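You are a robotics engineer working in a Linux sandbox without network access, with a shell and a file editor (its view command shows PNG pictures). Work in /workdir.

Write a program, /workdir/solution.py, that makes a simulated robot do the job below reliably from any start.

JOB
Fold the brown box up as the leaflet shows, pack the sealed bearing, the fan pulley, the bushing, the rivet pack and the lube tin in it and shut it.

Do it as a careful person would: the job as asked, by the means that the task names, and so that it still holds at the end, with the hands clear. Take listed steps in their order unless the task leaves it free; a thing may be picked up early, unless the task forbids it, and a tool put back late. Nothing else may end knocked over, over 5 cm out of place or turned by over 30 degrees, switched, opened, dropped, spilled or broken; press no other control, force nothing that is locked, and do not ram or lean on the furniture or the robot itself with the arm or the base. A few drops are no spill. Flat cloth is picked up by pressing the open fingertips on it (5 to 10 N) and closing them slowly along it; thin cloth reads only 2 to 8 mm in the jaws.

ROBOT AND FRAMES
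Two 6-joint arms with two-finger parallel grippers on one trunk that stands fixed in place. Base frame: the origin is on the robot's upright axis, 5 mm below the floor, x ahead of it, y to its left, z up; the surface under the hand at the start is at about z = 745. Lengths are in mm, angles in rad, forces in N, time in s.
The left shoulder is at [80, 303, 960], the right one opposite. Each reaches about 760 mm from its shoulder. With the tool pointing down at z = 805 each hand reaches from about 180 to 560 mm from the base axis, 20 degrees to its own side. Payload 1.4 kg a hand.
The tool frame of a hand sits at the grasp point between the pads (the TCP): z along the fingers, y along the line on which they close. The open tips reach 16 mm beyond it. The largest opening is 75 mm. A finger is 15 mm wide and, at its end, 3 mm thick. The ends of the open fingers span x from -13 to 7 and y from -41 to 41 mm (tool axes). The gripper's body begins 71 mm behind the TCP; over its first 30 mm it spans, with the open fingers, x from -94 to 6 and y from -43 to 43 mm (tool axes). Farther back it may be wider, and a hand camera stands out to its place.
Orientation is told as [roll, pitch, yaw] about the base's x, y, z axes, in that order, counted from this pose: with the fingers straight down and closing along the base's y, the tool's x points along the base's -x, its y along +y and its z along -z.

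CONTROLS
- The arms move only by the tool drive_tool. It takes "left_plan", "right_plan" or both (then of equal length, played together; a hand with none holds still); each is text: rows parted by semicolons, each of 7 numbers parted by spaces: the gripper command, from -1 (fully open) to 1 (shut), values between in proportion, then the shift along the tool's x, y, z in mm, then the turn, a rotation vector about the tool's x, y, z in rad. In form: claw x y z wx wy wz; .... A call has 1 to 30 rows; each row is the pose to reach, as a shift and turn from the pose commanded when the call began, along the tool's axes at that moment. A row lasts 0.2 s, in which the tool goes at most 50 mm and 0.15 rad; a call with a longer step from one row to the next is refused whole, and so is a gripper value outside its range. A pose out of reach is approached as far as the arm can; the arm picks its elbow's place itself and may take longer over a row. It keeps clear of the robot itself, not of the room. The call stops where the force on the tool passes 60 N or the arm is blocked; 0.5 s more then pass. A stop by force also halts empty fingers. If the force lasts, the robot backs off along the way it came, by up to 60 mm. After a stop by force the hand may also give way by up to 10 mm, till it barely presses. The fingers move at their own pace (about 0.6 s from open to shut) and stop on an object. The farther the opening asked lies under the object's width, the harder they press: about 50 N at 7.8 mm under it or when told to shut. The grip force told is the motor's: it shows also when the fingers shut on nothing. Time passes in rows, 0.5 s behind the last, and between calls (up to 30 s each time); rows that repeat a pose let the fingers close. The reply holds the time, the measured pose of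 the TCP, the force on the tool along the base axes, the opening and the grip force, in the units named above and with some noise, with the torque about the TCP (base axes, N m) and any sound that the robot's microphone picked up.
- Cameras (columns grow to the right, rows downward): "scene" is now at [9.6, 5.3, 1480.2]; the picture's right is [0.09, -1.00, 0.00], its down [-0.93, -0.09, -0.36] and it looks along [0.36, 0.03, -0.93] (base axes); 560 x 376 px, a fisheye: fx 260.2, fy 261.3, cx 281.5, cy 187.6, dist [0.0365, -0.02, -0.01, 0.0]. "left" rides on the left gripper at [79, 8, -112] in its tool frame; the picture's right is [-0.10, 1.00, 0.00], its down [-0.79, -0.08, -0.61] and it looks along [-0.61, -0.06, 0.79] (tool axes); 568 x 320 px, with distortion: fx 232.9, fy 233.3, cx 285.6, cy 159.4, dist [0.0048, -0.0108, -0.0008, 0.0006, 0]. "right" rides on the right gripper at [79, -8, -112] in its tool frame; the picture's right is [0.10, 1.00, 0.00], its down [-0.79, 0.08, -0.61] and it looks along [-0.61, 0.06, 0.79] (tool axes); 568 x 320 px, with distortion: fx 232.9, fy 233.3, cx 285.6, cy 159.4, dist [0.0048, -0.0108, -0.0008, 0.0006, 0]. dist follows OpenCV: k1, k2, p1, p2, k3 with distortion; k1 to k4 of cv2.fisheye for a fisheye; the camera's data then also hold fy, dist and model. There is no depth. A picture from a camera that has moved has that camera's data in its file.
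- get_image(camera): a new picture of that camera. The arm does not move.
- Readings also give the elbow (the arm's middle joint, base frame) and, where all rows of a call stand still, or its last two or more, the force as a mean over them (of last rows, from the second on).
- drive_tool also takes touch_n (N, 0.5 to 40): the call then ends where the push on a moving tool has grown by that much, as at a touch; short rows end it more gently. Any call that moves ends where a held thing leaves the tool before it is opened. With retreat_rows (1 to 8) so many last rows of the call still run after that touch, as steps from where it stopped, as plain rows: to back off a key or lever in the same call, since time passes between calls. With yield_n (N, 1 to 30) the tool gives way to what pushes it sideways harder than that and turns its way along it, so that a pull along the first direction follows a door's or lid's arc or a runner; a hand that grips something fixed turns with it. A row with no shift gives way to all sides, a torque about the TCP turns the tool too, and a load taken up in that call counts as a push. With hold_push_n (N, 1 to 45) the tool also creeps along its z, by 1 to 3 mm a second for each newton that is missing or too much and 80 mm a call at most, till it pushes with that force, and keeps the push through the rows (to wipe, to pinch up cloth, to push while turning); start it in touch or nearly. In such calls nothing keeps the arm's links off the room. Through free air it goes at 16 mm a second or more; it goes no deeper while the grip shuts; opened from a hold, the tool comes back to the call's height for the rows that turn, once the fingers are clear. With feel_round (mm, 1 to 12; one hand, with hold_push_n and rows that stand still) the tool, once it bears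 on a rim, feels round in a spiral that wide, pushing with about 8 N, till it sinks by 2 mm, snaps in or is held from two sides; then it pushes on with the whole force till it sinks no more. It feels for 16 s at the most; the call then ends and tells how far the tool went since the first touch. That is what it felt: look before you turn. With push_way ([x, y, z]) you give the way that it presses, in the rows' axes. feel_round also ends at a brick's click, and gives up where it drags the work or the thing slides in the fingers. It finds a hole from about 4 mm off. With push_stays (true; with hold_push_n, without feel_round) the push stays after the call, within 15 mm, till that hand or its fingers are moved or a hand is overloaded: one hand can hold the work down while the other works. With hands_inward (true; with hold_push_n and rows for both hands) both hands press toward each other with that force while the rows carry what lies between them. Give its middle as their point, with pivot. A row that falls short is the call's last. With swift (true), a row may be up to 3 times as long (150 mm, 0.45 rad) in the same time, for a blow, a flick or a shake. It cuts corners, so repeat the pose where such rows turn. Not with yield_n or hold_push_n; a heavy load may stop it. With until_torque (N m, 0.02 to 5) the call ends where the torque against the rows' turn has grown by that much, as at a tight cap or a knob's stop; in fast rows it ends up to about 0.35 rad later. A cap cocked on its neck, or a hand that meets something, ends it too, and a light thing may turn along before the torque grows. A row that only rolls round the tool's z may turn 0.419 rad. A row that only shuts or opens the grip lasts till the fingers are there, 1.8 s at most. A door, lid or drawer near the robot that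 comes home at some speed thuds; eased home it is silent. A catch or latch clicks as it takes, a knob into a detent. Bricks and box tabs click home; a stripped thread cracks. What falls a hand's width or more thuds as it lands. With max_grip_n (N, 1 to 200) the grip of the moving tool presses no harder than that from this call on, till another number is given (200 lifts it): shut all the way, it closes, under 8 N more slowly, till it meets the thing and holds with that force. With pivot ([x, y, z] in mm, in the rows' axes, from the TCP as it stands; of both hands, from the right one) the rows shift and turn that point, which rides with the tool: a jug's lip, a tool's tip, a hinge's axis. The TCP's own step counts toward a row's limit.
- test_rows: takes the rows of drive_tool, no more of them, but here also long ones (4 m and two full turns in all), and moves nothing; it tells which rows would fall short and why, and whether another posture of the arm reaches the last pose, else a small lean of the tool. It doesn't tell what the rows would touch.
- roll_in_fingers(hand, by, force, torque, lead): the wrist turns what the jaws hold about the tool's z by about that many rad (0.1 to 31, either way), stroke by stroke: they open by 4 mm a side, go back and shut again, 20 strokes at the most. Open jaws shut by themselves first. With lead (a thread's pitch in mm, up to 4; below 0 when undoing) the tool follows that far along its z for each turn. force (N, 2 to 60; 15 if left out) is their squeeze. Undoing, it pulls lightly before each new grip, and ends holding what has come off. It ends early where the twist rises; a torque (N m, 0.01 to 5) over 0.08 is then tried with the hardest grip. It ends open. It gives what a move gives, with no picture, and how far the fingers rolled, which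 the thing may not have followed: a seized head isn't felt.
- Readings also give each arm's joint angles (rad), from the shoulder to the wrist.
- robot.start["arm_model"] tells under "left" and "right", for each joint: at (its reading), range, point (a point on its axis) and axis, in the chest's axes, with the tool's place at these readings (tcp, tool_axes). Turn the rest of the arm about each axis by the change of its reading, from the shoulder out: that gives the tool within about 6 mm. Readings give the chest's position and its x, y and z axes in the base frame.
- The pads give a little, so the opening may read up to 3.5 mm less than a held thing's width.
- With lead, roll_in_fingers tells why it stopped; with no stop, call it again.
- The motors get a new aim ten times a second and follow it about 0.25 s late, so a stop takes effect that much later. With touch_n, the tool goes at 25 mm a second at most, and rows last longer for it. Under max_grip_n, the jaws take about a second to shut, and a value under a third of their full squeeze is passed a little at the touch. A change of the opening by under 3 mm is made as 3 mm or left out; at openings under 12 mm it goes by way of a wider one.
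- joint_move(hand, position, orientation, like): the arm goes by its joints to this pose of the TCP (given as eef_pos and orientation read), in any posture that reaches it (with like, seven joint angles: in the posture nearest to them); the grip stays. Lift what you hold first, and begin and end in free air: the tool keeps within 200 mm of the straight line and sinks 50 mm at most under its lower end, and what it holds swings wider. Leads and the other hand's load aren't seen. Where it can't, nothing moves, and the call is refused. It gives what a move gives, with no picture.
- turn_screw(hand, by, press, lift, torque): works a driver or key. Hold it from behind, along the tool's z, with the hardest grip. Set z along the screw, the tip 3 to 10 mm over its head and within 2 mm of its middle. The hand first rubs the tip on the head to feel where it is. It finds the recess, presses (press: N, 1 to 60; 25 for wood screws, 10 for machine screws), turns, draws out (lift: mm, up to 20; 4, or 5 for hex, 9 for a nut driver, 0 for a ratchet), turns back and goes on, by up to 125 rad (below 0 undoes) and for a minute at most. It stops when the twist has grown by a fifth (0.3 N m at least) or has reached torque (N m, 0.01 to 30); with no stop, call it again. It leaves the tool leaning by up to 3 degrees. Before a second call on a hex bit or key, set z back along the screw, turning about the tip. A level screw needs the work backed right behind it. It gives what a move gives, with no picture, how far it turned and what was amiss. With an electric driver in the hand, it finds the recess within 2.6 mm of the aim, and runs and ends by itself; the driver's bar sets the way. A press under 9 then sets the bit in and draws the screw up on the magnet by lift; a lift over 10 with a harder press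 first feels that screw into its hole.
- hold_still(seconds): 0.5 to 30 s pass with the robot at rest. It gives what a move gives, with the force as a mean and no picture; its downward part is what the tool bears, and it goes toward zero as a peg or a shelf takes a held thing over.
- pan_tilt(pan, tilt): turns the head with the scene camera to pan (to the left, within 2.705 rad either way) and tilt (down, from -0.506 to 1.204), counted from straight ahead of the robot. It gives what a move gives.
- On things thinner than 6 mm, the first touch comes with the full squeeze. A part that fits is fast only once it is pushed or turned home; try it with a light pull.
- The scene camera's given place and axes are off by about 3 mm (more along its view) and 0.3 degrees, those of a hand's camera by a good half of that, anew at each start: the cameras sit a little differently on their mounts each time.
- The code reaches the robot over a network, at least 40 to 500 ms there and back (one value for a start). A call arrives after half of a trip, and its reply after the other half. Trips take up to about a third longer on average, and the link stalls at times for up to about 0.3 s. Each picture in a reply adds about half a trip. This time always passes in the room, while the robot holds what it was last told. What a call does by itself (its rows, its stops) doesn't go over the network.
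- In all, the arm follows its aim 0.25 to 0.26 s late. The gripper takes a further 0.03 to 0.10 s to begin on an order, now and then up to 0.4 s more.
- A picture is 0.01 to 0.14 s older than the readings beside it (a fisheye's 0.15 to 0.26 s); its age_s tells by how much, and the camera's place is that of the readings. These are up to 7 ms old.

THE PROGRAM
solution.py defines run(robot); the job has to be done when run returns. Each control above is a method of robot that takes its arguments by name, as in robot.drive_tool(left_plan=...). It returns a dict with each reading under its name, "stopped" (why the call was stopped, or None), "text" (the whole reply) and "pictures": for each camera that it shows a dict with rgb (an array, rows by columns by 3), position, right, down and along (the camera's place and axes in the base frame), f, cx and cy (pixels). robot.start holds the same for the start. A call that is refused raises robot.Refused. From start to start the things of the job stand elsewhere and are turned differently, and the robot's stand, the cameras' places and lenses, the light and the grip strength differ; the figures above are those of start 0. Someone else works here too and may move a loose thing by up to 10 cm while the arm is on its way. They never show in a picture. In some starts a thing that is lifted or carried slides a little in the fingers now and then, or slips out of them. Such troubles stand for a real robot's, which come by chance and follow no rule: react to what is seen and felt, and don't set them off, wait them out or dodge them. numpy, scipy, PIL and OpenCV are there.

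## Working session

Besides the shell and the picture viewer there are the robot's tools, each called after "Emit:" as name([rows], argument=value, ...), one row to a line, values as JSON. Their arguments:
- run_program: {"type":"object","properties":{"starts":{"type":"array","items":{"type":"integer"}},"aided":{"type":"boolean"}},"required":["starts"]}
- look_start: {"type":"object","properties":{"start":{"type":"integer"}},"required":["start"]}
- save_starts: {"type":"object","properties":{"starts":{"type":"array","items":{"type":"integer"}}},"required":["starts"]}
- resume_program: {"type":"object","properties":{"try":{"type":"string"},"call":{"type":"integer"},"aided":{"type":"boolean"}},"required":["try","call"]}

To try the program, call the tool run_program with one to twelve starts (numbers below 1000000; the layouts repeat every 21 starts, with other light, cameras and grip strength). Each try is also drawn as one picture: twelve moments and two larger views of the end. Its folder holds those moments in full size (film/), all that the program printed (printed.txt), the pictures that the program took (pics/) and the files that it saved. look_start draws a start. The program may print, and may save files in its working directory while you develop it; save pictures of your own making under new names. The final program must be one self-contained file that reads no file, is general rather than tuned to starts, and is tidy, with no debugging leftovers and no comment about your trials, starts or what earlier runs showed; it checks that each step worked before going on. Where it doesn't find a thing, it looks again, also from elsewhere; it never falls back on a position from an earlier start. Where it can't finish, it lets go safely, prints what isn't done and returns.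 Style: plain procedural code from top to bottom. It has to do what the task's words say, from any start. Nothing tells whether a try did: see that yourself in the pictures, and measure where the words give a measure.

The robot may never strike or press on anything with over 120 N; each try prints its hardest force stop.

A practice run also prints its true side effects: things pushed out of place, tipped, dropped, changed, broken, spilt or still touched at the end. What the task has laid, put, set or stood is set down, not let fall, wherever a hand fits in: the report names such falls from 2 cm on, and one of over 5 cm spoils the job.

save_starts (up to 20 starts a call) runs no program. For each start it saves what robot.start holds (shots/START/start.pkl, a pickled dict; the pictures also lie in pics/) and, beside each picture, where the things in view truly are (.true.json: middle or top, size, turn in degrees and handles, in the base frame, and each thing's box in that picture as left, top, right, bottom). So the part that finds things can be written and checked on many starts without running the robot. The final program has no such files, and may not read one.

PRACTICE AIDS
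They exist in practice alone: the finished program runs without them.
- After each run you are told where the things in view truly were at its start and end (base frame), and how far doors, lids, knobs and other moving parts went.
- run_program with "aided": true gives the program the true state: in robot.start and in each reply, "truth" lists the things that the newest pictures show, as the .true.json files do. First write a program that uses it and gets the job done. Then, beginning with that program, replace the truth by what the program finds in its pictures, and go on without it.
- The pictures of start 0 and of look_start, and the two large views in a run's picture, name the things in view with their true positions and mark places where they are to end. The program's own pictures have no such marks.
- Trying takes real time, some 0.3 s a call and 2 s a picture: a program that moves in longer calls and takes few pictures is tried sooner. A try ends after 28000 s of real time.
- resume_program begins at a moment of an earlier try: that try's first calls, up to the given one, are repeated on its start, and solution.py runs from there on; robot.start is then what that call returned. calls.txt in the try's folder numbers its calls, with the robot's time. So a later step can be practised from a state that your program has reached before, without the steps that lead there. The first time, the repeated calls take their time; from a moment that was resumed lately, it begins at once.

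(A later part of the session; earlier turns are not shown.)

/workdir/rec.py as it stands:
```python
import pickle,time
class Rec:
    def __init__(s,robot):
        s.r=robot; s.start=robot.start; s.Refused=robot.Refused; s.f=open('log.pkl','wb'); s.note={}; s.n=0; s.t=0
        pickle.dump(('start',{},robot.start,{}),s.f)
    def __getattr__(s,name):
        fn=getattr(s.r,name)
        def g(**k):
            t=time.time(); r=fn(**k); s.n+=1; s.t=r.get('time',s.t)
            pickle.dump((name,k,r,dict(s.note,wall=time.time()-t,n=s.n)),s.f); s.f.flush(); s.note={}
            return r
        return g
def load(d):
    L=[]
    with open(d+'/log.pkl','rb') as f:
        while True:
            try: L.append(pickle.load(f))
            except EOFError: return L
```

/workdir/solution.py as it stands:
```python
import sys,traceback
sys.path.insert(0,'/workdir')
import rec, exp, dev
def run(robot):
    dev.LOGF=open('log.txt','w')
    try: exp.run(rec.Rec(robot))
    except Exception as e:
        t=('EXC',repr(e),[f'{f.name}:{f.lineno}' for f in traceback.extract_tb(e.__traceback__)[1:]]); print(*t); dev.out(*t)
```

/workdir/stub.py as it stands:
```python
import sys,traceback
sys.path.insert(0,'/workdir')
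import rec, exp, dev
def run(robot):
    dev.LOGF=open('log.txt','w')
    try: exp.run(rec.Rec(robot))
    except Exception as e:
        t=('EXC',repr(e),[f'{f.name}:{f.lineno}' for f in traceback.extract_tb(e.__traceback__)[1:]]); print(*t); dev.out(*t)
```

```bash
cd /workdir && cat src/j_fold.py
```

```text
# ---------------------------------------------------------------- folding

SET = 0.59                      # the share of a fold that stays when it has been held for some seconds
PINCH_PRESS = 33.0


def crease_point(name, option, finger, spot, roll, gap, force=(0, 0), skew=0.0):
    """The jaws lie across a crease, with the tip of the outer (1) or inner (-1) finger at a spot.

    The spot and the force are counted outward and upward from the crease; the roll leans the hand inward.
    """
    along, flip, pitch = option
    hinge, axis, outward, up = hinge_frame(name)
    R = turn(axis, roll) @ turn(EZ, flip * skew) @ hand_axes(flip * outward, pitch)
    return place(hinge + along * axis + spot[0] * outward + spot[1] * up, R,
                 fingertip(finger * flip * gap / 2, pitch), gap, force[0] * outward + force[1] * up)


def crease_options(alongs, *more):
    return list(product(alongs, (1, -1), PITCHES, *more))


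def crease_cost(along, flip, pitch, roll=-0.35):
    return abs(along) / 200 + abs(pitch - 0.2) / 2 + abs(roll + 0.35) / 2


def polar(radius, angle):
    return radius * vec(np.cos(angle), np.sin(angle))


def pinch_point(name, option, anchor, roll, gap, press=0.0, order=None, push=0.0):
    """The inner fingertip stands this far inside a crease, and the hand is rolled about it.

    The jaws are a little askew, so that the outer finger meets the card's edge with its lowest corner.
    """
    p, R, _, force = crease_point(name, option, -1, (-anchor, CARD / 2), roll, gap, (-push, -press), 2.5 * DEG)
    return p, R, order or gap, force


def pinch_task(name, width, roll):
    def keys(*option):
        return [shifted(pinch_point(name, option, 67 - width, 15 * DEG, 75), 55 * EZ),
                pinch_point(name, option, 67 - width, 0, 75, PINCH_PRESS),
                pinch_point(name, option, 67 - width, roll, 65, PINCH_PRESS - 4),
                pinch_point(name, option, 45, 28 * DEG, 25, PINCH_PRESS - 4)]

    options = list(product((-25, 0, 25), (1, -1), vec(2, 10, 20) * DEG))
    return options, keys, lambda along, _, pitch: abs(along) / 200 + pitch / 2


def meet_edge(arm, at, flip):
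    """Close the outer fingertip onto a flat edge, just clear of the table, and set it down; returns the roll."""
    def height():
        return 75 * flip * tool_pose(arm)[1][2, 1]

    def tilt_to(goal):
        way = np.sign(goal - height())
        step = true_joints_for(arm, *at(0.01 * way, 75)[:2]) - true_joints_for(arm, *at(0, 75)[:2])
        steps.append("%.1f" % height())  # DEV
        for _ in range(12):
            if way * (goal - height()) > 0:
                send_rows([arm], np.array([[np.r_[arm.command + step, arm.gap]]]))
                steps.append(".")  # DEV

    steps = []  # DEV
    tilt_to(min(height(), -2.2))
    on_table = height()
    for _ in range(3):
        tilt_to(height() + 0.25)
        gap = grip(arm, 45, 9)
        steps.append("[%.1f]" % gap)  # DEV
        if grip(arm, gap - 3, 17) > gap - 0.65:             # the edge is a harder stop than friction is
            break
    tilt_to(min(height(), on_table + 0.1))
    log("  tilt", "".join(steps) + "%.1f" % height(), arm.read_grip)  # DEV
    return height() / 75


def land(arm, at, roll, outward):
    """Press a fingertip down on its spot, anew if it comes down beside it; returns how far outward it stands."""
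    aside = np.zeros(3)
    for again in (False, True):
        if again:
            move(arm, at(roll, 75, 4))
        move(arm, shifted(at(roll, 75), 45 * EZ + aside), shifted(at(roll, 75), 8 * EZ + aside), step=10, free=True)
        move(arm, *[(p + aside, *others) for p, *others in (at(roll, 75, press) for press in (0, 4, 22))],
             at(roll, 75, PINCH_PRESS), step=3)
        miss = -lag(arm, arm.aim) @ outward
        world.landings = getattr(world, "landings", "") * again + " %d" % round(miss)  # DEV
        if -3 < miss < 5:
            break
        aside = -0.8 * np.clip(miss, -15, 15) * outward
    return miss


def pinch(arm, name, option, width, start, angle, roll):
    """One stroke toward an angle: one fingertip pins the card while the other carries the panel's edge over.

    Returns the angle that the stroke should have reached, or 0 if the edge got away at once.
    """
    anchor, flat = min(67 - width * np.cos(start), 48), start < 21 * DEG

    def at(*arguments):
        return pinch_point(name, option, anchor, *arguments)

    def slant(now):
        return np.arcsin(np.minimum(np.sin(start) + anchor / width * np.sin(now), 0.995))

    def span(now):
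        return anchor * np.cos(now) + width * np.cos(slant(now))

    outward, push = hinge_frame(name)[2], world.edge_push
    landed = land(arm, at, (-3.6 if flat else 2) / 75, outward)
    if flat:
        # Only friction lifts a flat edge: the jaws keep closing, to squeeze as hard as the inner fingertip holds.
        rolls = np.linspace(meet_edge(arm, at, option[1]) + DEG, roll, 22)
        first = arm.read_gap  # DEV
        gaps = span(rolls) + np.clip(arm.read_gap - span(0), -8, 3)
        orders = gaps - np.interp(rolls / DEG, (-1, 3, 12, 30), (6.2, 7.5, 10, 14))
        play(arm, [at(now, gap, PINCH_PRESS + push, order, push) for now, gap, order in zip(rolls, gaps, orders)],
             hold=2, max_grip_n=30)
        caught = arm.read_grip > 1
    else:
        caught = grip(arm, 45, 9) > 47 or start > 40 * DEG
        first = arm.read_gap  # DEV
        least = anchor * np.cos(roll) + max(width * np.cos(angle - roll), 2) + 1
        move(arm, *[at(now, span(now), PINCH_PRESS, max(span(now) - 14, least), push / 3)
                    for now in np.linspace(0, roll, 8)[1:]], step=8, hold=2, max_grip_n=11)
    reached = min(roll + slant(roll), angle) * caught
    slid = lag(arm, at(roll, arm.read_gap)) @ outward + landed
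    if slid > 15:
        world.most_push = max(push - 2, -2)
    world.edge_push = min(push + 3 * (flat and arm.in_step and (slid < -9 or not reached)), world.most_push)
    lever = anchor + min(slid - landed + 3, 0)
    if reached and lever > 36 and angle > roll + np.pi / 2:
        gap = (lever * np.sin(angle) + CARD / 2 * (1 + np.cos(angle))) / np.sin(angle - roll)
        move(arm, at(roll, gap, PINCH_PRESS, gap - 2), step=3, hold=2, max_grip_n=25)
        reached = angle
    if reached == angle:
        wait(8)
    show(arm, "pinch%s, %.0f %s%d %s want %.0f" % (world.landings, anchor, "pe"[int(flat)], push, vec(first, arm.read_gap, arm.read_grip, slid), reached / DEG), fingertip(-option[1] * arm.read_gap / 2, option[2]))  # DEV
    move(arm, at(roll - 3 * DEG, 75, 20), at(roll - 11 * DEG, 75, 3), shifted(at(15 * DEG, 75), 6 * EZ), step=5)
    move(arm, shifted(at(15 * DEG, 75), 55 * EZ), free=True)
    if not arm.in_step:
        take_control(arm)
    world.strokes[name].append(reached)
    return reached


def fold_panel(name, angle):
    """Fold a panel to an angle, stroke by stroke."""
    width = PANELS[name].width * world.x[SIZE]
    arm, option = take_places("fold the " + name, pinch_task(name, width, 31 * DEG))
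    pose, strokes = world.x[POSE], world.strokes[name]
    for _ in range(8):
        lifted = strokes[-1] or angle_of(name) > 33 * DEG
        start = np.clip(angle_of(name), 0, (90 if lifted else 5) * DEG)
        reached = pinch(arm, name, option, width, start, angle, 31 * DEG)
        expect(name, max(strokes) * (SET if angle in strokes else 0.5), (7 if reached else 15) * DEG)
        look(arm)
        if reached == angle or pose_distance(pose, world.x[POSE]) > 25:
            break
    if strokes.count(angle) > 1 and angle_of(name) > SET * angle / 2:
        world.x[crease(name)] = SET * angle         # seen edge-on, an upright panel shows its angle poorly
    leave(arm)


def lift_inner_wall():
    arm, option = take_places("lift the inner wall", pinch_task("wall top", 53, 42 * DEG))
    start = max(front_angles()[1], 0)
    expect("wall top", 0, 2 * DEG)
    expect("inner wall", max(start, 0.4 * pinch(arm, "wall top", option, 53, start, 75 * DEG, 42 * DEG)))
    look(arm)
    leave(arm)


EAR_SPOTS = {(x, y): 0.2 * (y < 0) for x in (-50, 0, 50) for y in (-155, 200, 280)}


def fold_ear(name, angle):
    """Take an ear loosely between the jaws from above and twist it round its crease, with its side wall upright."""
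    side = PANELS[name].parent
    start, first_side = angle_of(name), angle_of(side)

    def at(option, now, gap=8.0, side_angle=np.pi / 2):
        flip, lean, heading = option
        hinge, axis, outward, inward = hinge_frame(name, with_angles({side: side_angle}))
        along = blend(outward, inward, now)
        R = turn(blend(EX, EY, heading), lean) @ hand_axes(flip * unit(cross(along, EZ)))
        return place(hinge + 37 * along, R, vec(-8, 0, 16), gap + 20 * abs(R[:, 1] @ axis))

    def keys(*option):
        first = at(option, start, 30, first_side)
        return [shifted(first, 55 * EZ), first] + [at(option, now) for now in np.linspace(start, angle, 4)[1:]]

    options = list(product((1, -1), vec(0, 7, 14, 20) * DEG, np.arange(-150, -29, 30) * DEG))
    arm, option = take_places("fold the " + name, (options, keys, lambda _, lean, __: 2 * lean),
                              holding(EAR_SPOTS, 18), [name])
    move(arm, keys(*option)[1], at(option, start), step=10, hold=1, free=True, max_grip_n=40)
    work(arm, [at(option, now) for now in np.linspace(start, angle, 19)], 14)
    show(arm, "ear", vec(-8, 0, 16))  # DEV
    wait(7)
    stays = SET * (angle - 5 * DEG)
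    work(arm, [at(option, now, gap) for now, gap in np.linspace((angle, 8), (stays, 36), 8)[1:]], 16)
    move(arm, shifted(arm.aim, 40 * EZ), shifted(arm.aim, 60 * EZ, 75))
    expect(name, stays)
    expect(side, 79 * DEG, 5 * DEG)
    look(arm)
    leave(arm)


def front_angles():
    wall, top, inner = (world.x[crease(name)] for name in FRONT)
    return wall, top + inner


FLOOR_SPOTS = {(x, y): abs(x) / 400 + 0.25 * (y > 90) for x in (-30, 0, 30) for y in (25, 50, 70, 115)}


def raise_front():
    """Take the lifted inner wall between the pads and carry it up till the front wall stands."""
    wall, hem = front_angles()

    def at(option, wall, gap=0.0, pull=0.0):
        slope = 48 * DEG + wall / 2
        return crease_point("front wall", option, 1, polar(55, wall) + polar(27, slope), slope - np.pi / 2, gap,
                            polar(pull, wall + np.pi / 2))

    def under(option, away):
        slope = max(wall + hem, 50 * DEG)
        edge = polar(55, wall) + polar(46, wall + hem) - (0, CARD / 2)
        spot = edge - polar(min((edge[1] - 1) / np.sin(slope), 22), slope) + away
        return crease_point("front wall", option, 1, spot, slope - np.pi / 2, 36)

    def keys(*option):
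        return [under(option, (35, 45)), under(option, (2, 0)), at(option, 60 * DEG, 40),
                at(option, 90 * DEG)]

    arm, option = take_places("raise the front wall", (crease_options((-25, 0, 25)), keys, crease_cost),
                              holding(FLOOR_SPOTS, 25), FRONT)
    wall, hem = front_angles()
    if wall + hem < 8 * DEG:
        raise Failed("the inner wall lies flat")
    move(arm, under(option, (24, 1)), step=10, free=True)
    move(arm, under(option, (1, 0)), step=5)
    show(arm, "under", fingertip(option[1] * 18, option[2]))  # DEV
    work(arm, between(arm.aim, at(option, wall), 8), max_grip_n=30, hold=2)
    show(arm, "clamp %s" % arm.read_gap, fingertip(0, option[2]))  # DEV
    if arm.read_gap < 1:
        for name in FRONT[1:]:
            expect(name, 0, 2 * DEG)
        raise Failed("the fingers missed the inner wall")
    bend(arm, [at(option, now, pull=3.5) for now in np.linspace(wall + 0.1, 90 * DEG, 15)])
    wait(7)
    work(arm, [at(option, now * DEG) for now in (80, 70, 60)], 12)
    grip(arm, 40, 30)
    move(arm, shifted(arm.aim, 45 * EZ, 75))
    expect("front wall", 48 * DEG)
    expect("inner wall", hem)
    look(arm)
    leave(arm)


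HEM_ROLL = -28 * DEG
RAIL, RAIL_PITCH = vec(-84, 0, -66), -28 * DEG      # the gripper's far rail, and the pitch that sets it on a wall


def hem_push(option, wall, hem, effort=1.0, away=(0, 0)):
    """The inner fingertip pushes on the inner wall, and the outer finger is just outside the front wall."""
    slope = (wall + hem) / DEG
    spot = polar(55, wall) + polar(35, wall + hem) + polar(CARD / 2, wall + hem - np.pi / 2) + away
    gap = np.interp(slope, (180, 200), (42, 35))
    force = effort * polar(np.interp(slope, (100, 170, 205), (1.5, 7, 12)), min(slope + 100, 270) * DEG)
    return crease_point("front wall", option, -1, spot, HEM_ROLL, gap, force)


def hem_squeeze(option, share):
    """The outer fingertip stays on the front wall while the jaws shut and the hand comes upright."""
    roll = (1 - share) * HEM_ROLL
    return crease_point("front wall", option, 1, (CARD / 2, 23), roll, 36 - 27 * share, polar(14, roll - np.pi / 2))


def hem_press(option, press, gap=0.0):
    """The jaws are round the doubled front wall, and the gripper's rail presses on its top."""
    p, R, _, force = crease_point("front wall", (*option[:2], RAIL_PITCH), 0, (-3.5, 17), 0.0, gap, (0, -press))
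    return p, R, gap, np.r_[force[:3], RAIL]


def roll_hem():
    """Push the inner wall over the ears, squeeze it against the front wall and press its tabs home."""
    wall, hem = front_angles()

    def keys(*option):
        return [hem_push(option, wall, hem, 0, (15, lift)) for lift in (45, 5)] \
            + [hem_push(option, np.pi / 2, np.pi / 2), hem_squeeze(option, 1), hem_press(option, 50)]

    options = [(-flip * along, flip, pitch) for along, flip, pitch in crease_options((40, 55))]
    arm, option = take_places("roll the inner wall over", (options, keys, lambda _, __, pitch: abs(pitch) / 2),
                              holding(FLOOR_SPOTS, 22), FRONT + FRONT_EARS)
    move(arm, keys(*option)[1], step=10, free=True, max_grip_n=200)
    hems = np.maximum(np.linspace(55 * DEG, 120 * DEG, 14), hem)
    work(arm, [hem_push(option, *state) for state in np.linspace((wall, hem, 0.5), (82 * DEG, hems[0], 1), 8)]
         + [hem_push(option, 85 * DEG, now) for now in hems], 9, hold=3)
    for effort in (1.4, 1.8):
        hem_state(arm, "down")  # DEV
        if tool_point(arm, fingertip(0, option[2]))[2] > box_point(0, 0, 35)[2]:
            work(arm, [hem_push(option, 85 * DEG, hems[-1], effort)], hold=4)
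    hem_state(arm, "down")  # DEV
    squeezes = [hem_squeeze(option, share) for share in np.linspace(0, 1, 9)]
    work(arm, [(p, R, (gap - 4) * (gap > 16), force) for p, R, gap, force in squeezes], 4, hold=10)
    hem_state(arm, "squeeze")  # DEV
    if 5 < arm.read_gap < 21:
        lock_hem(arm, option)
    move(arm, shifted(arm.aim, 0))
    move(arm, shifted(arm.aim, 0, 40.0 if world.locked else 75.0), hold=2, max_grip_n=30)
    move(arm, shifted(arm.aim, 70 * EZ), step=10)
    angles = (90, 82, 98, 90, 90, 89, 89) if world.locked else (50, 25, 72)
    for name, angle in zip(FRONT + FRONT_EARS + WALLS[:2], angles):
        expect(name, angle * DEG, DEG if world.locked else 7 * DEG)
    leave(arm)


def lock_hem(arm, option):
    """Squeeze the walls together, ease the grip so that they can slide in it, and press till the tabs click."""
    clicks = world.clicks
    work(arm, [hem_press(option, 6)], 4, hold=2, max_grip_n=4)
    for _ in range(4):
        if arm.read_grip > 15:                  # a grip that does not ease has to be taken anew
            grip(arm, 14, 200)
        work(arm, [hem_press(option, 4)], hold=9, max_grip_n=200)
        hem_state(arm, "tight")  # DEV
        for force in (14, 26, 36, 45, 51):
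            work(arm, [hem_press(option, force)], hold=9, max_grip_n=4)
            hem_state(arm, "press %d" % force)  # DEV
            if world.clicks - clicks >= 2:
                world.locked = True
            if world.locked or arm.read_gap < 5:
                return
            if arm.read_grip > 15:
                break


def lid_angles():
    return vec(world.x[crease("back wall")], world.x[crease("lid")])


def lid_ridge(wall, lid):
    """Where the flap's crease is, counted from the back wall's crease."""
    return polar(48, wall) + polar(173, wall + lid)


TRAY_SPOTS = {(x, y): abs(x) / 200 for x in (-30, 0, 30) for y in (-40, -20, 0, 30)}


def lift_lid():
    """Lift the lid by its upright flap, so that a finger gets under it."""
    flap, top = world.x[crease("flap")], 70 * DEG

    def at(option, slope, gap):
        roll = max(slope + flap - 92 * DEG, -40 * DEG)
        spot = lid_ridge(0.8 * slope, 0.2 * slope) + polar(18, slope + flap) + polar(min(gap / 2, 9), roll)
        return crease_point("back wall", option, 1, spot, roll, gap)

    def keys(*option):
        first = at(option, 0, 30)
        return [shifted(first, -55 * first[1][:, 2]), first, at(option, top, 0)]

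    arm, option = take_places("lift the lid", (crease_options((-25, 0, 25)), keys, crease_cost),
                              holding(TRAY_SPOTS, 15), LID)
    move(arm, at(option, 0, 30), step=10, free=True)
    grip(arm, 0, 20)
    work(arm, [at(option, now, 0) for now in np.linspace(0, top, 10)], 15)
    wait(7)
    work(arm, [at(option, now, 0) for now in np.linspace(top, 0.35 * top, 6)], 15)
    grip(arm, 40, 20)
    move(arm, shifted(arm.aim, -50 * arm.aim[1][:, 2], 75))
    expect("back wall", 26 * DEG)
    expect("lid", 0, 3 * DEG)
    look(arm)
    leave(arm)


def lid_push(option, angles, away=0.0, force=(0, 0), gap=0.0):
    """A fingertip lies against the lid's outer face near the flap; the other one takes over as the lid sinks."""
    along, twist, pitch = option
    hinge, axis, outward, up = hinge_frame("back wall")
    slope = np.sum(angles)
    lean = np.interp(slope / DEG, (20, 90), (36, 25)) * DEG
    spot = lid_ridge(*angles) - polar(26, max(slope, np.pi / 2 - lean)) + polar(CARD / 2 + away, slope - np.pi / 2)
    R = turn(axis, -lean - 17 * DEG * abs(np.sin(twist))) @ turn(outward, pitch) @ turn(EZ, twist) @ hand_axes(-axis)
    first, second = (vec(6 * np.cos(twist), side * np.sign(twist) * gap / 2, 16) for side in (1, -1))
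    normal = blend(outward, up, slope - np.pi / 2)
    sunk = max(normal @ R @ (first - second), 0)
    tip = hinge + along * axis + spot[0] * outward + max(spot[1], 14) * up + sunk * normal
    return tip - R @ first, R, gap, np.r_[force[0] * outward + force[1] * up, second if sunk else first]


LID_OPTIONS = list(product((-20, 0, 20), vec(-90, -60, -30, 0, 30, 60, 90) * DEG, vec(-25, -12, 0, 12, 25) * DEG))


def lid_cost(along, _, pitch):
    return abs(along) / 100 + abs(pitch) / 2


def raise_back():
    """Push the lid up from behind till the back wall stands, and keep it there to set the creases."""
    start, end = np.minimum(lid_angles(), vec(20, 0) * DEG), vec(90, 25) * DEG

    def keys(*option):
        first = lid_push(option, start, 12)
        return [shifted(first, 45 * hinge_frame("back wall")[2] + 15 * EZ), first,
                lid_push(option, end / 2), lid_push(option, end)]

    arm, option = take_places("raise the back wall", (LID_OPTIONS, keys, lid_cost), holding(TRAY_SPOTS, 15), LID)
    move(arm, keys(*option)[1], step=10, free=True)
    work(arm, [lid_push(option, now) for now in np.r_[np.linspace(start, (end[0], 15 * DEG), 14), [end]]], 14)
    wait(9)
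    work(arm, [lid_push(option, now) for now in np.linspace(end, 0.4 * end, 8)], 25)
    move(arm, shifted(arm.aim, 60 * hinge_frame("back wall")[2]))
    expect("back wall", 48 * DEG)
    expect("lid", 11 * DEG, 4 * DEG)
    leave(arm)


def straddle(option, slope, ahead, depth, force=(0, 0), gap=58.0, finger=1, slid=0.0):
    """The inner fingertip lies on the sloping lid; the outer one is this far ahead of its end and under its face."""
    tilt = np.arcsin(depth / gap)
    spot = (slid - 183, 48) + polar(173 + ahead, slope * DEG) + polar(CARD / 2 - depth, slope * DEG + np.pi / 2)
    if finger < 0:
        spot = spot - polar(gap, slope * DEG - tilt)
    return crease_point("front wall", option, finger, spot, slope * DEG - tilt, gap, force)


def front_stop(option, away=0.0, height=30.0):
    """The shut fingers stand against the outside of the front wall."""
    return crease_point("front wall", option, 0, (5 + away, height), -38 * DEG, 0.0)


def back_stop(option, away=0.0, push=0.0, height=26.0):
    """The shut fingers lean against the top of the back wall."""
    hinge, axis, outward, up = hinge_frame("back wall")
    R = turn(axis, -7 * DEG) @ turn(outward, option[2]) @ hand_axes(-np.sign(option[1]) * outward)
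    return place(hinge + (10 + away) * outward + (height + 20) * up, R, vec(-6, 0, -4), 0.0,
                 -push * (outward + 0.35 * up))


OVER = vec(90, 45) * DEG


def swing_keys(*option):
    first = lid_push(option, np.minimum(lid_angles(), vec(45, 8) * DEG), 20, gap=55)
    return [shifted(first, 45 * hinge_frame("back wall")[2]), first, lid_push(option, OVER, gap=55),
            lid_push(option, vec(90, 62) * DEG, gap=55), back_stop(option, 0, 10)]


def tuck_keys(*option):
    return [front_stop(option, 30, 70), front_stop(option), straddle(option, 42, 32, 24),
            straddle(option, 12, -10, 30, (-8, -2)), straddle(option, 0, 12, -8, (0, -14), 75, -1)]


SWING = [option for option in LID_OPTIONS if abs(option[1]) > 1], swing_keys, lid_cost
TUCK = crease_options([0]), tuck_keys, crease_cost


def plan_shutting(parts):
    """The rating, arm and option for the hand in front of the box, and those for the hand behind it."""
    return [(ranked(*task, [arm], parts, card_blocks(LID)) or [(0, arm, None)])[0]
            for task, arm in ((TUCK, world.front_arm), (SWING, other(world.front_arm)))]


def place_for_shutting(pull):
    place_box([TUCK, SWING], lambda: min(plan[0] for plan in plan_shutting([])), pull)


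def tuck_flap(front, grasp, back, option):
    """Bend the flap against the hand behind the box, lower it behind the front wall and press the lid home.

    The box slides easily and the creases differ, so the hand behind tells where the box is, and the forces
    are adjusted step by step by how far the hand in front lags.
    """
    outward, force, slid = hinge_frame("back wall")[2], vec(0, 2), 0.0

    def both(front_point, back_point, rows):
        room = 0 if front.in_step and back.in_step else 10 * outward        # they came too close
        play_joints([track(front, between(front.aim, front_point, rows)),
                     track(back, [(p + room, *others) for p, *others in between(back.aim, back_point, rows)])])
        front.aim, back.aim = front_point, back_point
        lid_state(front, back, force)  # DEV

    def step(slope, ahead, depth, rows=2):
        nonlocal force, slid
        both(straddle(grasp, slope, ahead, depth, -force, slid=slid), back_stop(option, -6, force[0] + 2), rows)
        slid = lag(back, back_stop(option, -2)) @ outward
        wanted = [straddle(grasp, slope, ahead, depth, finger=finger, slid=slid) for finger in (1, -1)]
        lags = vec(lag(front, wanted[0]) @ outward, -lag(front, wanted[1])[2])
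        force = np.clip(force + 0.33 * np.clip(lags, -8, 8), (0, 1), (18, 14))
        return lags

    step(21, 32, 25, 5)
    force[0] = 0
    for ahead in (16, 6, -2):
        step(21, ahead, 28)
    for ahead in (-7, -10, -13):
        for _ in range(5):
            if step(20, ahead, 28)[0] < 2.5:
                break
        if any(step(slope, ahead, 27)[1] < 3 and slope < 10 for slope in (16, 12, 9, 9, 9, 9)):
            break
    both(straddle(grasp, 6, -2, 16, (-0.8 * force[0], -10), 62, slid=slid), back.aim, 3)
    for press in (14, 19, 24):
        slid = lag(back, back_stop(option, -2)) @ outward + 8
        both(straddle(grasp, 0, 12, -8, (0, -press), 75, -1, slid), back_stop(option, -slid, 6), 5)
        if lag(front, front.aim)[2] > -4:
            break
    wait(8)
    slid = lag(back, back_stop(option)) @ outward
    both(front.aim, back_stop(option, -slid, 2), 3)
    both(shifted(front.aim, 0), back.aim, 5)
    both(shifted(front.aim, 50 * EZ), back.aim, 5)
    move_box(world.x[POSE] - (lag(back, back_stop(option)) @ outward) * outward)


def shut_lid():
    """Swing the lid over, take it over with the other hand and tuck its flap in."""
    place_for_shutting(0.3)
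    (_, front, grasp), (_, back, option) = plan_shutting(part_blocks())
    if not (grasp and option):
        raise Failed("the arms have no room to shut the lid")
    log("plan shut", np.round(grasp, 1), np.round(option, 1))  # DEV
    start = np.minimum(lid_angles(), vec(45, 8) * DEG)
    travel(front, front_stop(grasp, 30, 70))
    move(front, front_stop(grasp), max_grip_n=40)
    travel(back, swing_keys(*option)[0])
    look(back)
    move(back, swing_keys(*option)[1], step=10, free=True)
    move(back, *[lid_push(option, now, gap=55) for now in np.linspace(start, OVER, 8)[1:]],
         lid_push(option, vec(90, 62) * DEG, 0, (0, -2), 55), step=14)
    expect("back wall", 90 * DEG, DEG)
    expect("lid", 62 * DEG)
    look(back)
    move(front, front_stop(grasp, 30), front_stop(grasp, 35, 150), straddle(grasp, 42, 32, 30), step=20)
    move(front, straddle(grasp, 21, 32, 24, (0, -1), finger=-1), step=8)
    move(back, shifted(back.aim, 25 * EZ + 20 * hinge_frame("back wall")[2]), back_stop(option, 40, height=80),
         back_stop(option, 25), step=15)
    take_view(back)  # DEV
    tuck_flap(front, grasp, back, option)
    move(back, back_stop(option), back_stop(option, 40), back_stop(option, 50, height=80), step=6)
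    for name in LID[:2]:
        expect(name, np.pi / 2)
    expect("flap", 85 * DEG)
    leave(back)
```

```bash
cd /workdir && cp stub.py solution.py && OMP_NUM_THREADS=1 python -c "import exp" && cat brief.py
```

```text
"""brief.py RUN: one compact line per start"""
import sys,glob,re
for d in sorted(sum([glob.glob(f'runs/{a}*') for a in sys.argv[1:]],[])):
    o=[];last=None;n=0
    for l in open(d+'/log.txt'):
        w=l.split()
        if not w: continue
        if w[0]=='pinch': n+=1
        if w[0]=='##':
            if n: o.append('x%d'%n); n=0
            k=''.join(x[0] for x in w[2:-1] if x!='the'); o.append((k if k!=last else '+')+w[1]); last=k
        elif w[0]=='slide': o.append('@')
        elif w[0]=='park': o.append('park')
        elif w[0]=='hook': o.append('hook')
        elif w[0]=='POOR': o.append('POOR')
        elif w[0]=='carry' and float(w[1])>100: o.append('^%d'%float(w[1]))
        elif w[0]=='CUT': o.append('CUT:'+(re.findall("left the tool|body|other arm|blocked|force|out of reach",l) or ['?'])[-1].split()[-1])
        elif w[0] in('TROUBLE','EXC'): t='!'+' '.join(w[1:])[:34]+'!'; o+=[t] if t not in o[-3:] else ['!']
    print(d[5:],*o)
```

Emit:
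run_program(starts=[56,59,61,42,48], aided=true)

```text
start 56: the program ran to its end; ended at 1352 s after 696 calls; force stops 0; side effects: none; picture: runs/093_start56/film.png
truly, at the start (base frame, mm): brown box middle [414.0, -57.0, 746.0], turned -10.0 degrees; sealed bearing middle [583.0, -299.0, 753.0], turned 73.0 degrees; brown box inside top [414.0, -56.0, 748.0], turned -10.0 degrees; fan pulley middle [381.0, -401.0, 757.0], turned 43.0 degrees; bushing middle [356.0, -303.0, 753.0], turned 131.0 degrees; rivet pack middle [449.0, 434.0, 756.0], turned -156.0 degrees; lube tin middle [623.0, 288.0, 756.0], turned 139.0 degrees; brown box left front ear middle [269.0, -151.0, 746.0], turned to -0.0 degrees (shut 90.0, open 0.0); brown box front wall middle [393.0, -171.0, 746.0], turned to -0.0 degrees (shut 90.0, open 0.0); brown box left side middle [290.0, -35.0, 746.0], turned to 0.0 degrees (shut 90.0, open 0.0); brown box wall top middle [388.0, -198.0, 746.0], turned to -0.0 degrees (shut 90.0, open 0.0); brown box inner wall middle [384.0, -225.0, 746.0], turned to 0.0 degrees (shut 90.0, open 0.0); brown box left lid wing middle [341.0, 189.0, 746.0], turned to 0.0 degrees (shut 90.0, open 0.0); brown box lid flap middle [473.0, 270.0, 746.0], turned to 0.0 degrees (shut 90.0, open 0.0); brown box left back ear middle [311.0, 78.0, 746.0], turned to 0.0 degrees (shut 90.0, open 0.0); brown box right front ear middle [516.0, -195.0, 746.0], turned to -0.0 degrees (shut 90.0, open 0.0)
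truly, at the end (base frame, mm): brown box middle [436.0, -104.0, 746.0], turned -6.0 degrees; sealed bearing middle [582.0, -369.0, 753.0], turned 74.0 degrees; brown box inside top [437.0, -102.0, 748.0], turned -6.0 degrees; fan pulley middle [381.0, -401.0, 757.0], turned 43.0 degrees; bushing middle [497.0, -476.0, 753.0], turned 131.0 degrees; rivet pack middle [449.0, 434.0, 756.0], turned -156.0 degrees; lube tin middle [623.0, 288.0, 756.0], turned 139.0 degrees; brown box left front ear middle [352.0, -187.0, 774.0], turned to 82.4 degrees (shut 90.0, open 0.0); brown box inner wall middle [425.0, -215.0, 812.0], turned to 60.0 degrees (shut 90.0, open 0.0); brown box left lid wing middle [345.0, 136.0, 746.0], turned to 0.0 degrees (shut 90.0, open 0.0); brown box front wall middle [426.0, -209.0, 766.0], turned to 54.8 degrees (shut 90.0, open 0.0); brown box left side middle [332.0, -93.0, 770.0], turned to 82.7 degrees (shut 90.0, open 0.0); brown box lid flap middle [471.0, 227.0, 746.0], turned to 0.1 degrees (shut 90.0, open 0.0); brown box lid middle [460.0, 121.0, 746.0], turned to -0.0 degrees (shut 90.0, open 0.0); brown box right front ear middle [509.0, -202.0, 779.0], turned to 85.7 degrees (shut 90.0, open 0.0); brown box left back ear middle [368.0, -7.0, 774.0], turned to 88.9 degrees (shut 90.0, open 0.0)
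truly, parts that move: brown box left front ear turns from 90 (shut) to 0 (open) degrees: -0 at the start, -21.4 to 136.3 on the way, 82.4 at the end; brown box front wall turns from 90 (shut) to 0 (open) degrees: -0 at the start, -1.6 to 95.7 on the way, 54.8 at the end; brown box left side turns from 90 (shut) to 0 (open) degrees: 0 at the start, 0 to 143.7 on the way, 82.7 at the end; brown box wall top turns from 90 (shut) to 0 (open) degrees: -0 at the start, -2.7 to 15.4 on the way, 3.7 at the end; brown box inner wall turns from 90 (shut) to 0 (open) degrees: 0 at the start, 0 to 108.8 on the way, 60 at the end; brown box left lid wing turns from 90 (shut) to 0 (open) degrees: 0 at the start, 0 to 0.1 on the way, 0 at the end; brown box lid flap turns from 90 (shut) to 0 (open) degrees: 0 at the start, 0 to 0.1 on the way, 0.1 at the end; brown box left back ear turns from 90 (shut) to 0 (open) degrees: 0 at the start, -21.4 to 151.5 on the way, 88.9 at the end
fold the left side: no arm has room to slide the box
Stopped, could not lock the inner wall. Not done: folding the front wall, folding the back wall and lid, packing the parts, shutting the box.

start 59: the program ran to its end; ended at 1795 s after 909 calls; force stops 0; side effects: none; picture: runs/093_start59/film.png
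truly, at the start (base frame, mm): brown box middle [438.0, -299.0, 742.0], turned 16.0 degrees; sealed bearing middle [358.0, -518.0, 748.0], turned 142.0 degrees; brown box inside top [438.0, -298.0, 743.0], turned 16.0 degrees; fan pulley middle [461.0, -628.0, 751.0], turned -119.0 degrees; bushing middle [343.0, -665.0, 748.0], turned 103.0 degrees; rivet pack middle [411.0, 143.0, 751.0], turned -78.0 degrees; lube tin middle [651.0, 29.0, 751.0], turned -42.0 degrees; brown box left front ear middle [351.0, -447.0, 742.0], turned to -0.0 degrees (shut 90.0, open 0.0); brown box left side middle [318.0, -334.0, 742.0], turned to 0.0 degrees (shut 90.0, open 0.0); brown box front wall middle [471.0, -410.0, 742.0], turned to -0.0 degrees (shut 90.0, open 0.0); brown box wall top middle [478.0, -437.0, 742.0], turned to -0.0 degrees (shut 90.0, open 0.0); brown box inner wall middle [486.0, -462.0, 742.0], turned to 0.0 degrees (shut 90.0, open 0.0); brown box left back ear middle [286.0, -224.0, 742.0], turned to 0.0 degrees (shut 90.0, open 0.0); brown box back wall middle [406.0, -188.0, 742.0], turned to -0.0 degrees (shut 90.0, open 0.0); brown box lid flap middle [345.0, 20.0, 742.0], turned to 0.0 degrees (shut 90.0, open 0.0); brown box right front ear middle [592.0, -377.0, 742.0], turned to -0.0 degrees (shut 90.0, open 0.0)
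truly, at the end (base frame, mm): brown box wall top middle [343.0, -281.0, 791.0], turned to 77.1 degrees (shut 90.0, open 0.0); brown box front wall middle [341.0, -284.0, 766.0], turned to 89.6 degrees (shut 90.0, open 0.0); brown box inner wall middle [345.0, -277.0, 768.0], turned to 101.8 degrees (shut 90.0, open 0.0); brown box lid flap middle [347.0, -273.0, 767.0], turned to 86.3 degrees (shut 90.0, open 0.0); brown box left side middle [292.0, -156.0, 766.0], turned to 90.4 degrees (shut 90.0, open 0.0); brown box left lid wing middle [299.0, -155.0, 770.0], turned to 95.8 degrees (shut 90.0, open 0.0); brown box lid middle [386.0, -195.0, 788.0], turned to 93.4 degrees (shut 90.0, open 0.0); brown box left back ear middle [356.0, -89.0, 766.0], turned to 89.4 degrees (shut 90.0, open 0.0); brown box right side middle [473.0, -247.0, 766.0], turned to 89.6 degrees (shut 90.0, open 0.0); brown box back wall middle [424.0, -119.0, 766.0], turned to 87.5 degrees (shut 90.0, open 0.0)
truly, parts that move: brown box left front ear turns from 90 (shut) to 0 (open) degrees: -0 at the start, -3.1 to 140.3 on the way, 89.6 at the end; brown box left side turns from 90 (shut) to 0 (open) degrees: 0 at the start, 0 to 136 on the way, 90.4 at the end; brown box front wall turns from 90 (shut) to 0 (open) degrees: -0 at the start, -0.1 to 91.2 on the way, 89.6 at the end; brown box wall top turns from 90 (shut) to 0 (open) degrees: -0 at the start, -0.4 to 82.3 on the way, 77.1 at the end; brown box inner wall turns from 90 (shut) to 0 (open) degrees: 0 at the start, -0.5 to 119.9 on the way, 101.8 at the end; brown box left back ear turns from 90 (shut) to 0 (open) degrees: 0 at the start, -3 to 147.6 on the way, 89.4 at the end; brown box back wall turns from 90 (shut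) to 0 (open) degrees: -0 at the start, -0.9 to 90.5 on the way, 87.5 at the end; brown box lid flap turns from 90 (shut) to 0 (open) degrees: 0 at the start, 0 to 119.8 on the way, 86.3 at the end
pack the fan pulley: the fan pulley has moved

start 61: the program ran to its end; ended at 2189 s after 955 calls; force stops 0; side effects: none; picture: runs/093_start61/film.png
truly, at the start (base frame, mm): brown box middle [439.0, -212.0, 748.0], turned -27.0 degrees; sealed bearing middle [542.0, -434.0, 754.0], turned -27.0 degrees; brown box inside top [440.0, -211.0, 750.0], turned -27.0 degrees; fan pulley middle [381.0, -564.0, 758.0], turned 79.0 degrees; bushing middle [521.0, -621.0, 755.0], turned -33.0 degrees; rivet pack middle [758.0, 159.0, 757.0], turned -114.0 degrees; lube tin middle [445.0, 171.0, 757.0], turned -123.0 degrees; brown box left back ear middle [380.0, -52.0, 748.0], turned to 0.0 degrees (shut 90.0, open 0.0); brown box left side middle [327.0, -155.0, 748.0], turned to 0.0 degrees (shut 90.0, open 0.0); brown box left lid wing middle [441.0, 45.0, 748.0], turned to 0.0 degrees (shut 90.0, open 0.0); brown box left front ear middle [274.0, -259.0, 748.0], turned to -0.0 degrees (shut 90.0, open 0.0); brown box back wall middle [492.0, -109.0, 748.0], turned to -0.0 degrees (shut 90.0, open 0.0); brown box lid middle [543.0, -11.0, 748.0], turned to 0.0 degrees (shut 90.0, open 0.0); brown box front wall middle [386.0, -315.0, 748.0], turned to -0.0 degrees (shut 90.0, open 0.0); brown box wall top middle [374.0, -339.0, 748.0], turned to -0.0 degrees (shut 90.0, open 0.0); brown box inner wall middle [361.0, -363.0, 748.0], turned to 0.0 degrees (shut 90.0, open 0.0)
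truly, at the end (base frame, mm): brown box wall top middle [385.0, -206.0, 797.0], turned to 81.4 degrees (shut 90.0, open 0.0); brown box front wall middle [384.0, -209.0, 772.0], turned to 89.5 degrees (shut 90.0, open 0.0); brown box inner wall middle [387.0, -203.0, 774.0], turned to 97.7 degrees (shut 90.0, open 0.0); brown box left side middle [324.0, -87.0, 772.0], turned to 90.6 degrees (shut 90.0, open 0.0); brown box left lid wing middle [331.0, -85.0, 774.0], turned to 94.0 degrees (shut 90.0, open 0.0); brown box lid middle [421.0, -118.0, 793.0], turned to 94.5 degrees (shut 90.0, open 0.0); brown box left back ear middle [382.0, -15.0, 772.0], turned to 89.9 degrees (shut 90.0, open 0.0); brown box right side middle [512.0, -162.0, 772.0], turned to 89.6 degrees (shut 90.0, open 0.0); brown box back wall middle [452.0, -38.0, 772.0], turned to 87.7 degrees (shut 90.0, open 0.0)
truly, parts that move: brown box left back ear turns from 90 (shut) to 0 (open) degrees: 0 at the start, -19.7 to 152.4 on the way, 89.9 at the end; brown box left side turns from 90 (shut) to 0 (open) degrees: 0 at the start, 0 to 143.2 on the way, 90.6 at the end; brown box left lid wing turns from 90 (shut) to 0 (open) degrees: 0 at the start, 0 to 159 on the way, 94 at the end; brown box left front ear turns from 90 (shut) to 0 (open) degrees: -0 at the start, -5.9 to 139.5 on the way, 89.6 at the end; brown box back wall turns from 90 (shut) to 0 (open) degrees: -0 at the start, -0.8 to 90.6 on the way, 87.7 at the end; brown box lid turns from 90 (shut) to 0 (open) degrees: 0 at the start, -0.6 to 94.5 on the way, 94.5 at the end; brown box front wall turns from 90 (shut) to 0 (open) degrees: -0 at the start, -0.1 to 90.6 on the way, 89.5 at the end; brown box wall top turns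 from 90 (shut) to 0 (open) degrees: -0 at the start, -0.9 to 82.7 on the way, 81.4 at the end
fold the right side: a move was cut short: stopped in row 10 (right hand): the arm was blocked (hand on something outside); the commanded pose is now the measured one
pack the fan pulley: a move was cut short: stopped in row 12 (right hand): the held thing left the tool; the commanded pose is now the measured one

start 42: the program ran to its end; ended at 1861 s after 909 calls; force stops 1, the hardest at 60 N; side effects: none; picture: runs/093_start42/film.png
truly, at the start (base frame, mm): brown box middle [442.0, -243.0, 746.0], turned 20.0 degrees; sealed bearing middle [250.0, -423.0, 753.0], turned 36.0 degrees; brown box inside top [441.0, -242.0, 748.0], turned 20.0 degrees; fan pulley middle [346.0, -598.0, 755.0], turned -125.0 degrees; bushing middle [340.0, -443.0, 753.0], turned 142.0 degrees; rivet pack middle [586.0, 59.0, 754.0], turned 164.0 degrees; lube tin middle [520.0, 286.0, 755.0], turned 0.0 degrees; brown box left side middle [324.0, -286.0, 746.0], turned to 0.0 degrees (shut 90.0, open 0.0); brown box left front ear middle [364.0, -396.0, 746.0], turned to -0.0 degrees (shut 90.0, open 0.0); brown box left back ear middle [285.0, -177.0, 746.0], turned to 0.0 degrees (shut 90.0, open 0.0); brown box front wall middle [481.0, -352.0, 746.0], turned to -0.0 degrees (shut 90.0, open 0.0); brown box wall top middle [490.0, -378.0, 746.0], turned to -0.0 degrees (shut 90.0, open 0.0); brown box back wall middle [403.0, -134.0, 746.0], turned to -0.0 degrees (shut 90.0, open 0.0); brown box inner wall middle [500.0, -403.0, 746.0], turned to 0.0 degrees (shut 90.0, open 0.0); brown box lid flap middle [329.0, 69.0, 746.0], turned to 0.0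 degrees (shut 90.0, open 0.0); brown box left lid wing middle [255.0, -67.0, 746.0], turned to 0.0 degrees (shut 90.0, open 0.0)
truly, at the end (base frame, mm): brown box wall top middle [384.0, -218.0, 795.0], turned to 76.5 degrees (shut 90.0, open 0.0); brown box front wall middle [383.0, -221.0, 770.0], turned to 89.6 degrees (shut 90.0, open 0.0); brown box inner wall middle [385.0, -215.0, 772.0], turned to 102.5 degrees (shut 90.0, open 0.0); brown box left side middle [314.0, -103.0, 770.0], turned to 90.6 degrees (shut 90.0, open 0.0); brown box left lid wing middle [321.0, -100.0, 773.0], turned to 94.2 degrees (shut 90.0, open 0.0); brown box lid middle [413.0, -127.0, 792.0], turned to 94.1 degrees (shut 90.0, open 0.0); brown box left back ear middle [367.0, -27.0, 770.0], turned to 89.5 degrees (shut 90.0, open 0.0); brown box right side middle [508.0, -165.0, 770.0], turned to 89.6 degrees (shut 90.0, open 0.0); brown box back wall middle [439.0, -46.0, 770.0], turned to 87.5 degrees (shut 90.0, open 0.0)
truly, parts that move: brown box left side turns from 90 (shut) to 0 (open) degrees: 0 at the start, 0 to 138.1 on the way, 90.6 at the end; brown box left front ear turns from 90 (shut) to 0 (open) degrees: -0 at the start, -7.5 to 137.8 on the way, 89.6 at the end; brown box left back ear turns from 90 (shut) to 0 (open) degrees: 0 at the start, -7.5 to 153.8 on the way, 89.5 at the end; brown box front wall turns from 90 (shut) to 0 (open) degrees: -0 at the start, -0.1 to 90.6 on the way, 89.6 at the end; brown box wall top turns from 90 (shut) to 0 (open) degrees: -0 at the start, -0.2 to 81.1 on the way, 76.5 at the end; brown box back wall turns from 90 (shut) to 0 (open) degrees: -0 at the start, -0.4 to 90.5 on the way, 87.5 at the end; brown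 box inner wall turns from 90 (shut) to 0 (open) degrees: 0 at the start, -0.4 to 122.8 on the way, 102.5 at the end; brown box lid flap turns from 90 (shut) to 0 (open) degrees: 0 at the start, 0 to 114.3 on the way, 85.6 at the end
fold the left side: a move was cut short: stopped in row 4 (right hand): the force on the tool passed its limit at 60 N (the readings are from after the stop); the commanded pose is now the measured one
pack the rivet pack: the rivet pack slipped from the jaws

start 48: the program ran to its end; ended at 2126 s after 1223 calls; force stops 0; side effects: none; picture: runs/093_start48/film.png
truly, at the start (base frame, mm): brown box middle [477.0, 45.0, 733.0], turned -24.0 degrees; sealed bearing middle [610.0, -186.0, 740.0], turned -79.0 degrees; brown box inside top [478.0, 46.0, 734.0], turned -24.0 degrees; fan pulley middle [392.0, -250.0, 742.0], turned 65.0 degrees; bushing middle [447.0, -372.0, 740.0], turned 111.0 degrees; rivet pack middle [353.0, 332.0, 743.0], turned 172.0 degrees; lube tin middle [381.0, 547.0, 742.0], turned 67.0 degrees; brown box left side middle [363.0, 97.0, 733.0], turned to 0.0 degrees (shut 90.0, open 0.0); brown box left back ear middle [410.0, 201.0, 733.0], turned to 0.0 degrees (shut 90.0, open 0.0); brown box left front ear middle [314.0, -10.0, 733.0], turned to -0.0 degrees (shut 90.0, open 0.0); brown box back wall middle [525.0, 150.0, 733.0], turned to -0.0 degrees (shut 90.0, open 0.0); brown box front wall middle [430.0, -61.0, 733.0], turned to -0.0 degrees (shut 90.0, open 0.0); brown box left lid wing middle [466.0, 302.0, 733.0], turned to 0.0 degrees (shut 90.0, open 0.0); brown box wall top middle [418.0, -86.0, 733.0], turned to -0.0 degrees (shut 90.0, open 0.0); brown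 box inner wall middle [407.0, -110.0, 733.0], turned to 0.0 degrees (shut 90.0, open 0.0); brown box lid middle [570.0, 251.0, 733.0], turned to 0.0 degrees (shut 90.0, open 0.0)
truly, at the end (base frame, mm): brown box wall top middle [390.0, -227.0, 782.0], turned to 80.1 degrees (shut 90.0, open 0.0); brown box front wall middle [389.0, -230.0, 757.0], turned to 89.5 degrees (shut 90.0, open 0.0); brown box inner wall middle [391.0, -223.0, 759.0], turned to 98.9 degrees (shut 90.0, open 0.0); brown box left side middle [324.0, -109.0, 757.0], turned to 90.2 degrees (shut 90.0, open 0.0); brown box left lid wing middle [331.0, -107.0, 759.0], turned to 93.8 degrees (shut 90.0, open 0.0); brown box lid middle [422.0, -137.0, 778.0], turned to 94.6 degrees (shut 90.0, open 0.0); brown box left back ear middle [380.0, -35.0, 757.0], turned to 89.5 degrees (shut 90.0, open 0.0); brown box right side middle [515.0, -178.0, 757.0], turned to 89.6 degrees (shut 90.0, open 0.0); brown box back wall middle [451.0, -57.0, 757.0], turned to 87.5 degrees (shut 90.0, open 0.0)
truly, parts that move: brown box left side turns from 90 (shut) to 0 (open) degrees: 0 at the start, 0 to 130.4 on the way, 90.2 at the end; brown box left back ear turns from 90 (shut) to 0 (open) degrees: 0 at the start, 0 to 157.3 on the way, 89.5 at the end; brown box left front ear turns from 90 (shut) to 0 (open) degrees: -0 at the start, -0 to 140.6 on the way, 89.6 at the end; brown box back wall turns from 90 (shut) to 0 (open) degrees: -0 at the start, -0.6 to 90.6 on the way, 87.5 at the end; brown box front wall turns from 90 (shut) to 0 (open) degrees: -0 at the start, -0.1 to 94.1 on the way, 89.5 at the end; brown box left lid wing turns from 90 (shut) to 0 (open) degrees: 0 at the start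, 0 to 158.6 on the way, 93.8 at the end; brown box wall top turns from 90 (shut) to 0 (open) degrees: -0 at the start, -0.2 to 81.8 on the way, 80.1 at the end; brown box inner wall turns from 90 (shut) to 0 (open) degrees: 0 at the start, 0 to 128.8 on the way, 98.9 at the end
shut the lid: a move was cut short: stopped in row 5 (left hand): the arm was blocked (hand on something outside); the commanded pose is now the measured one
```

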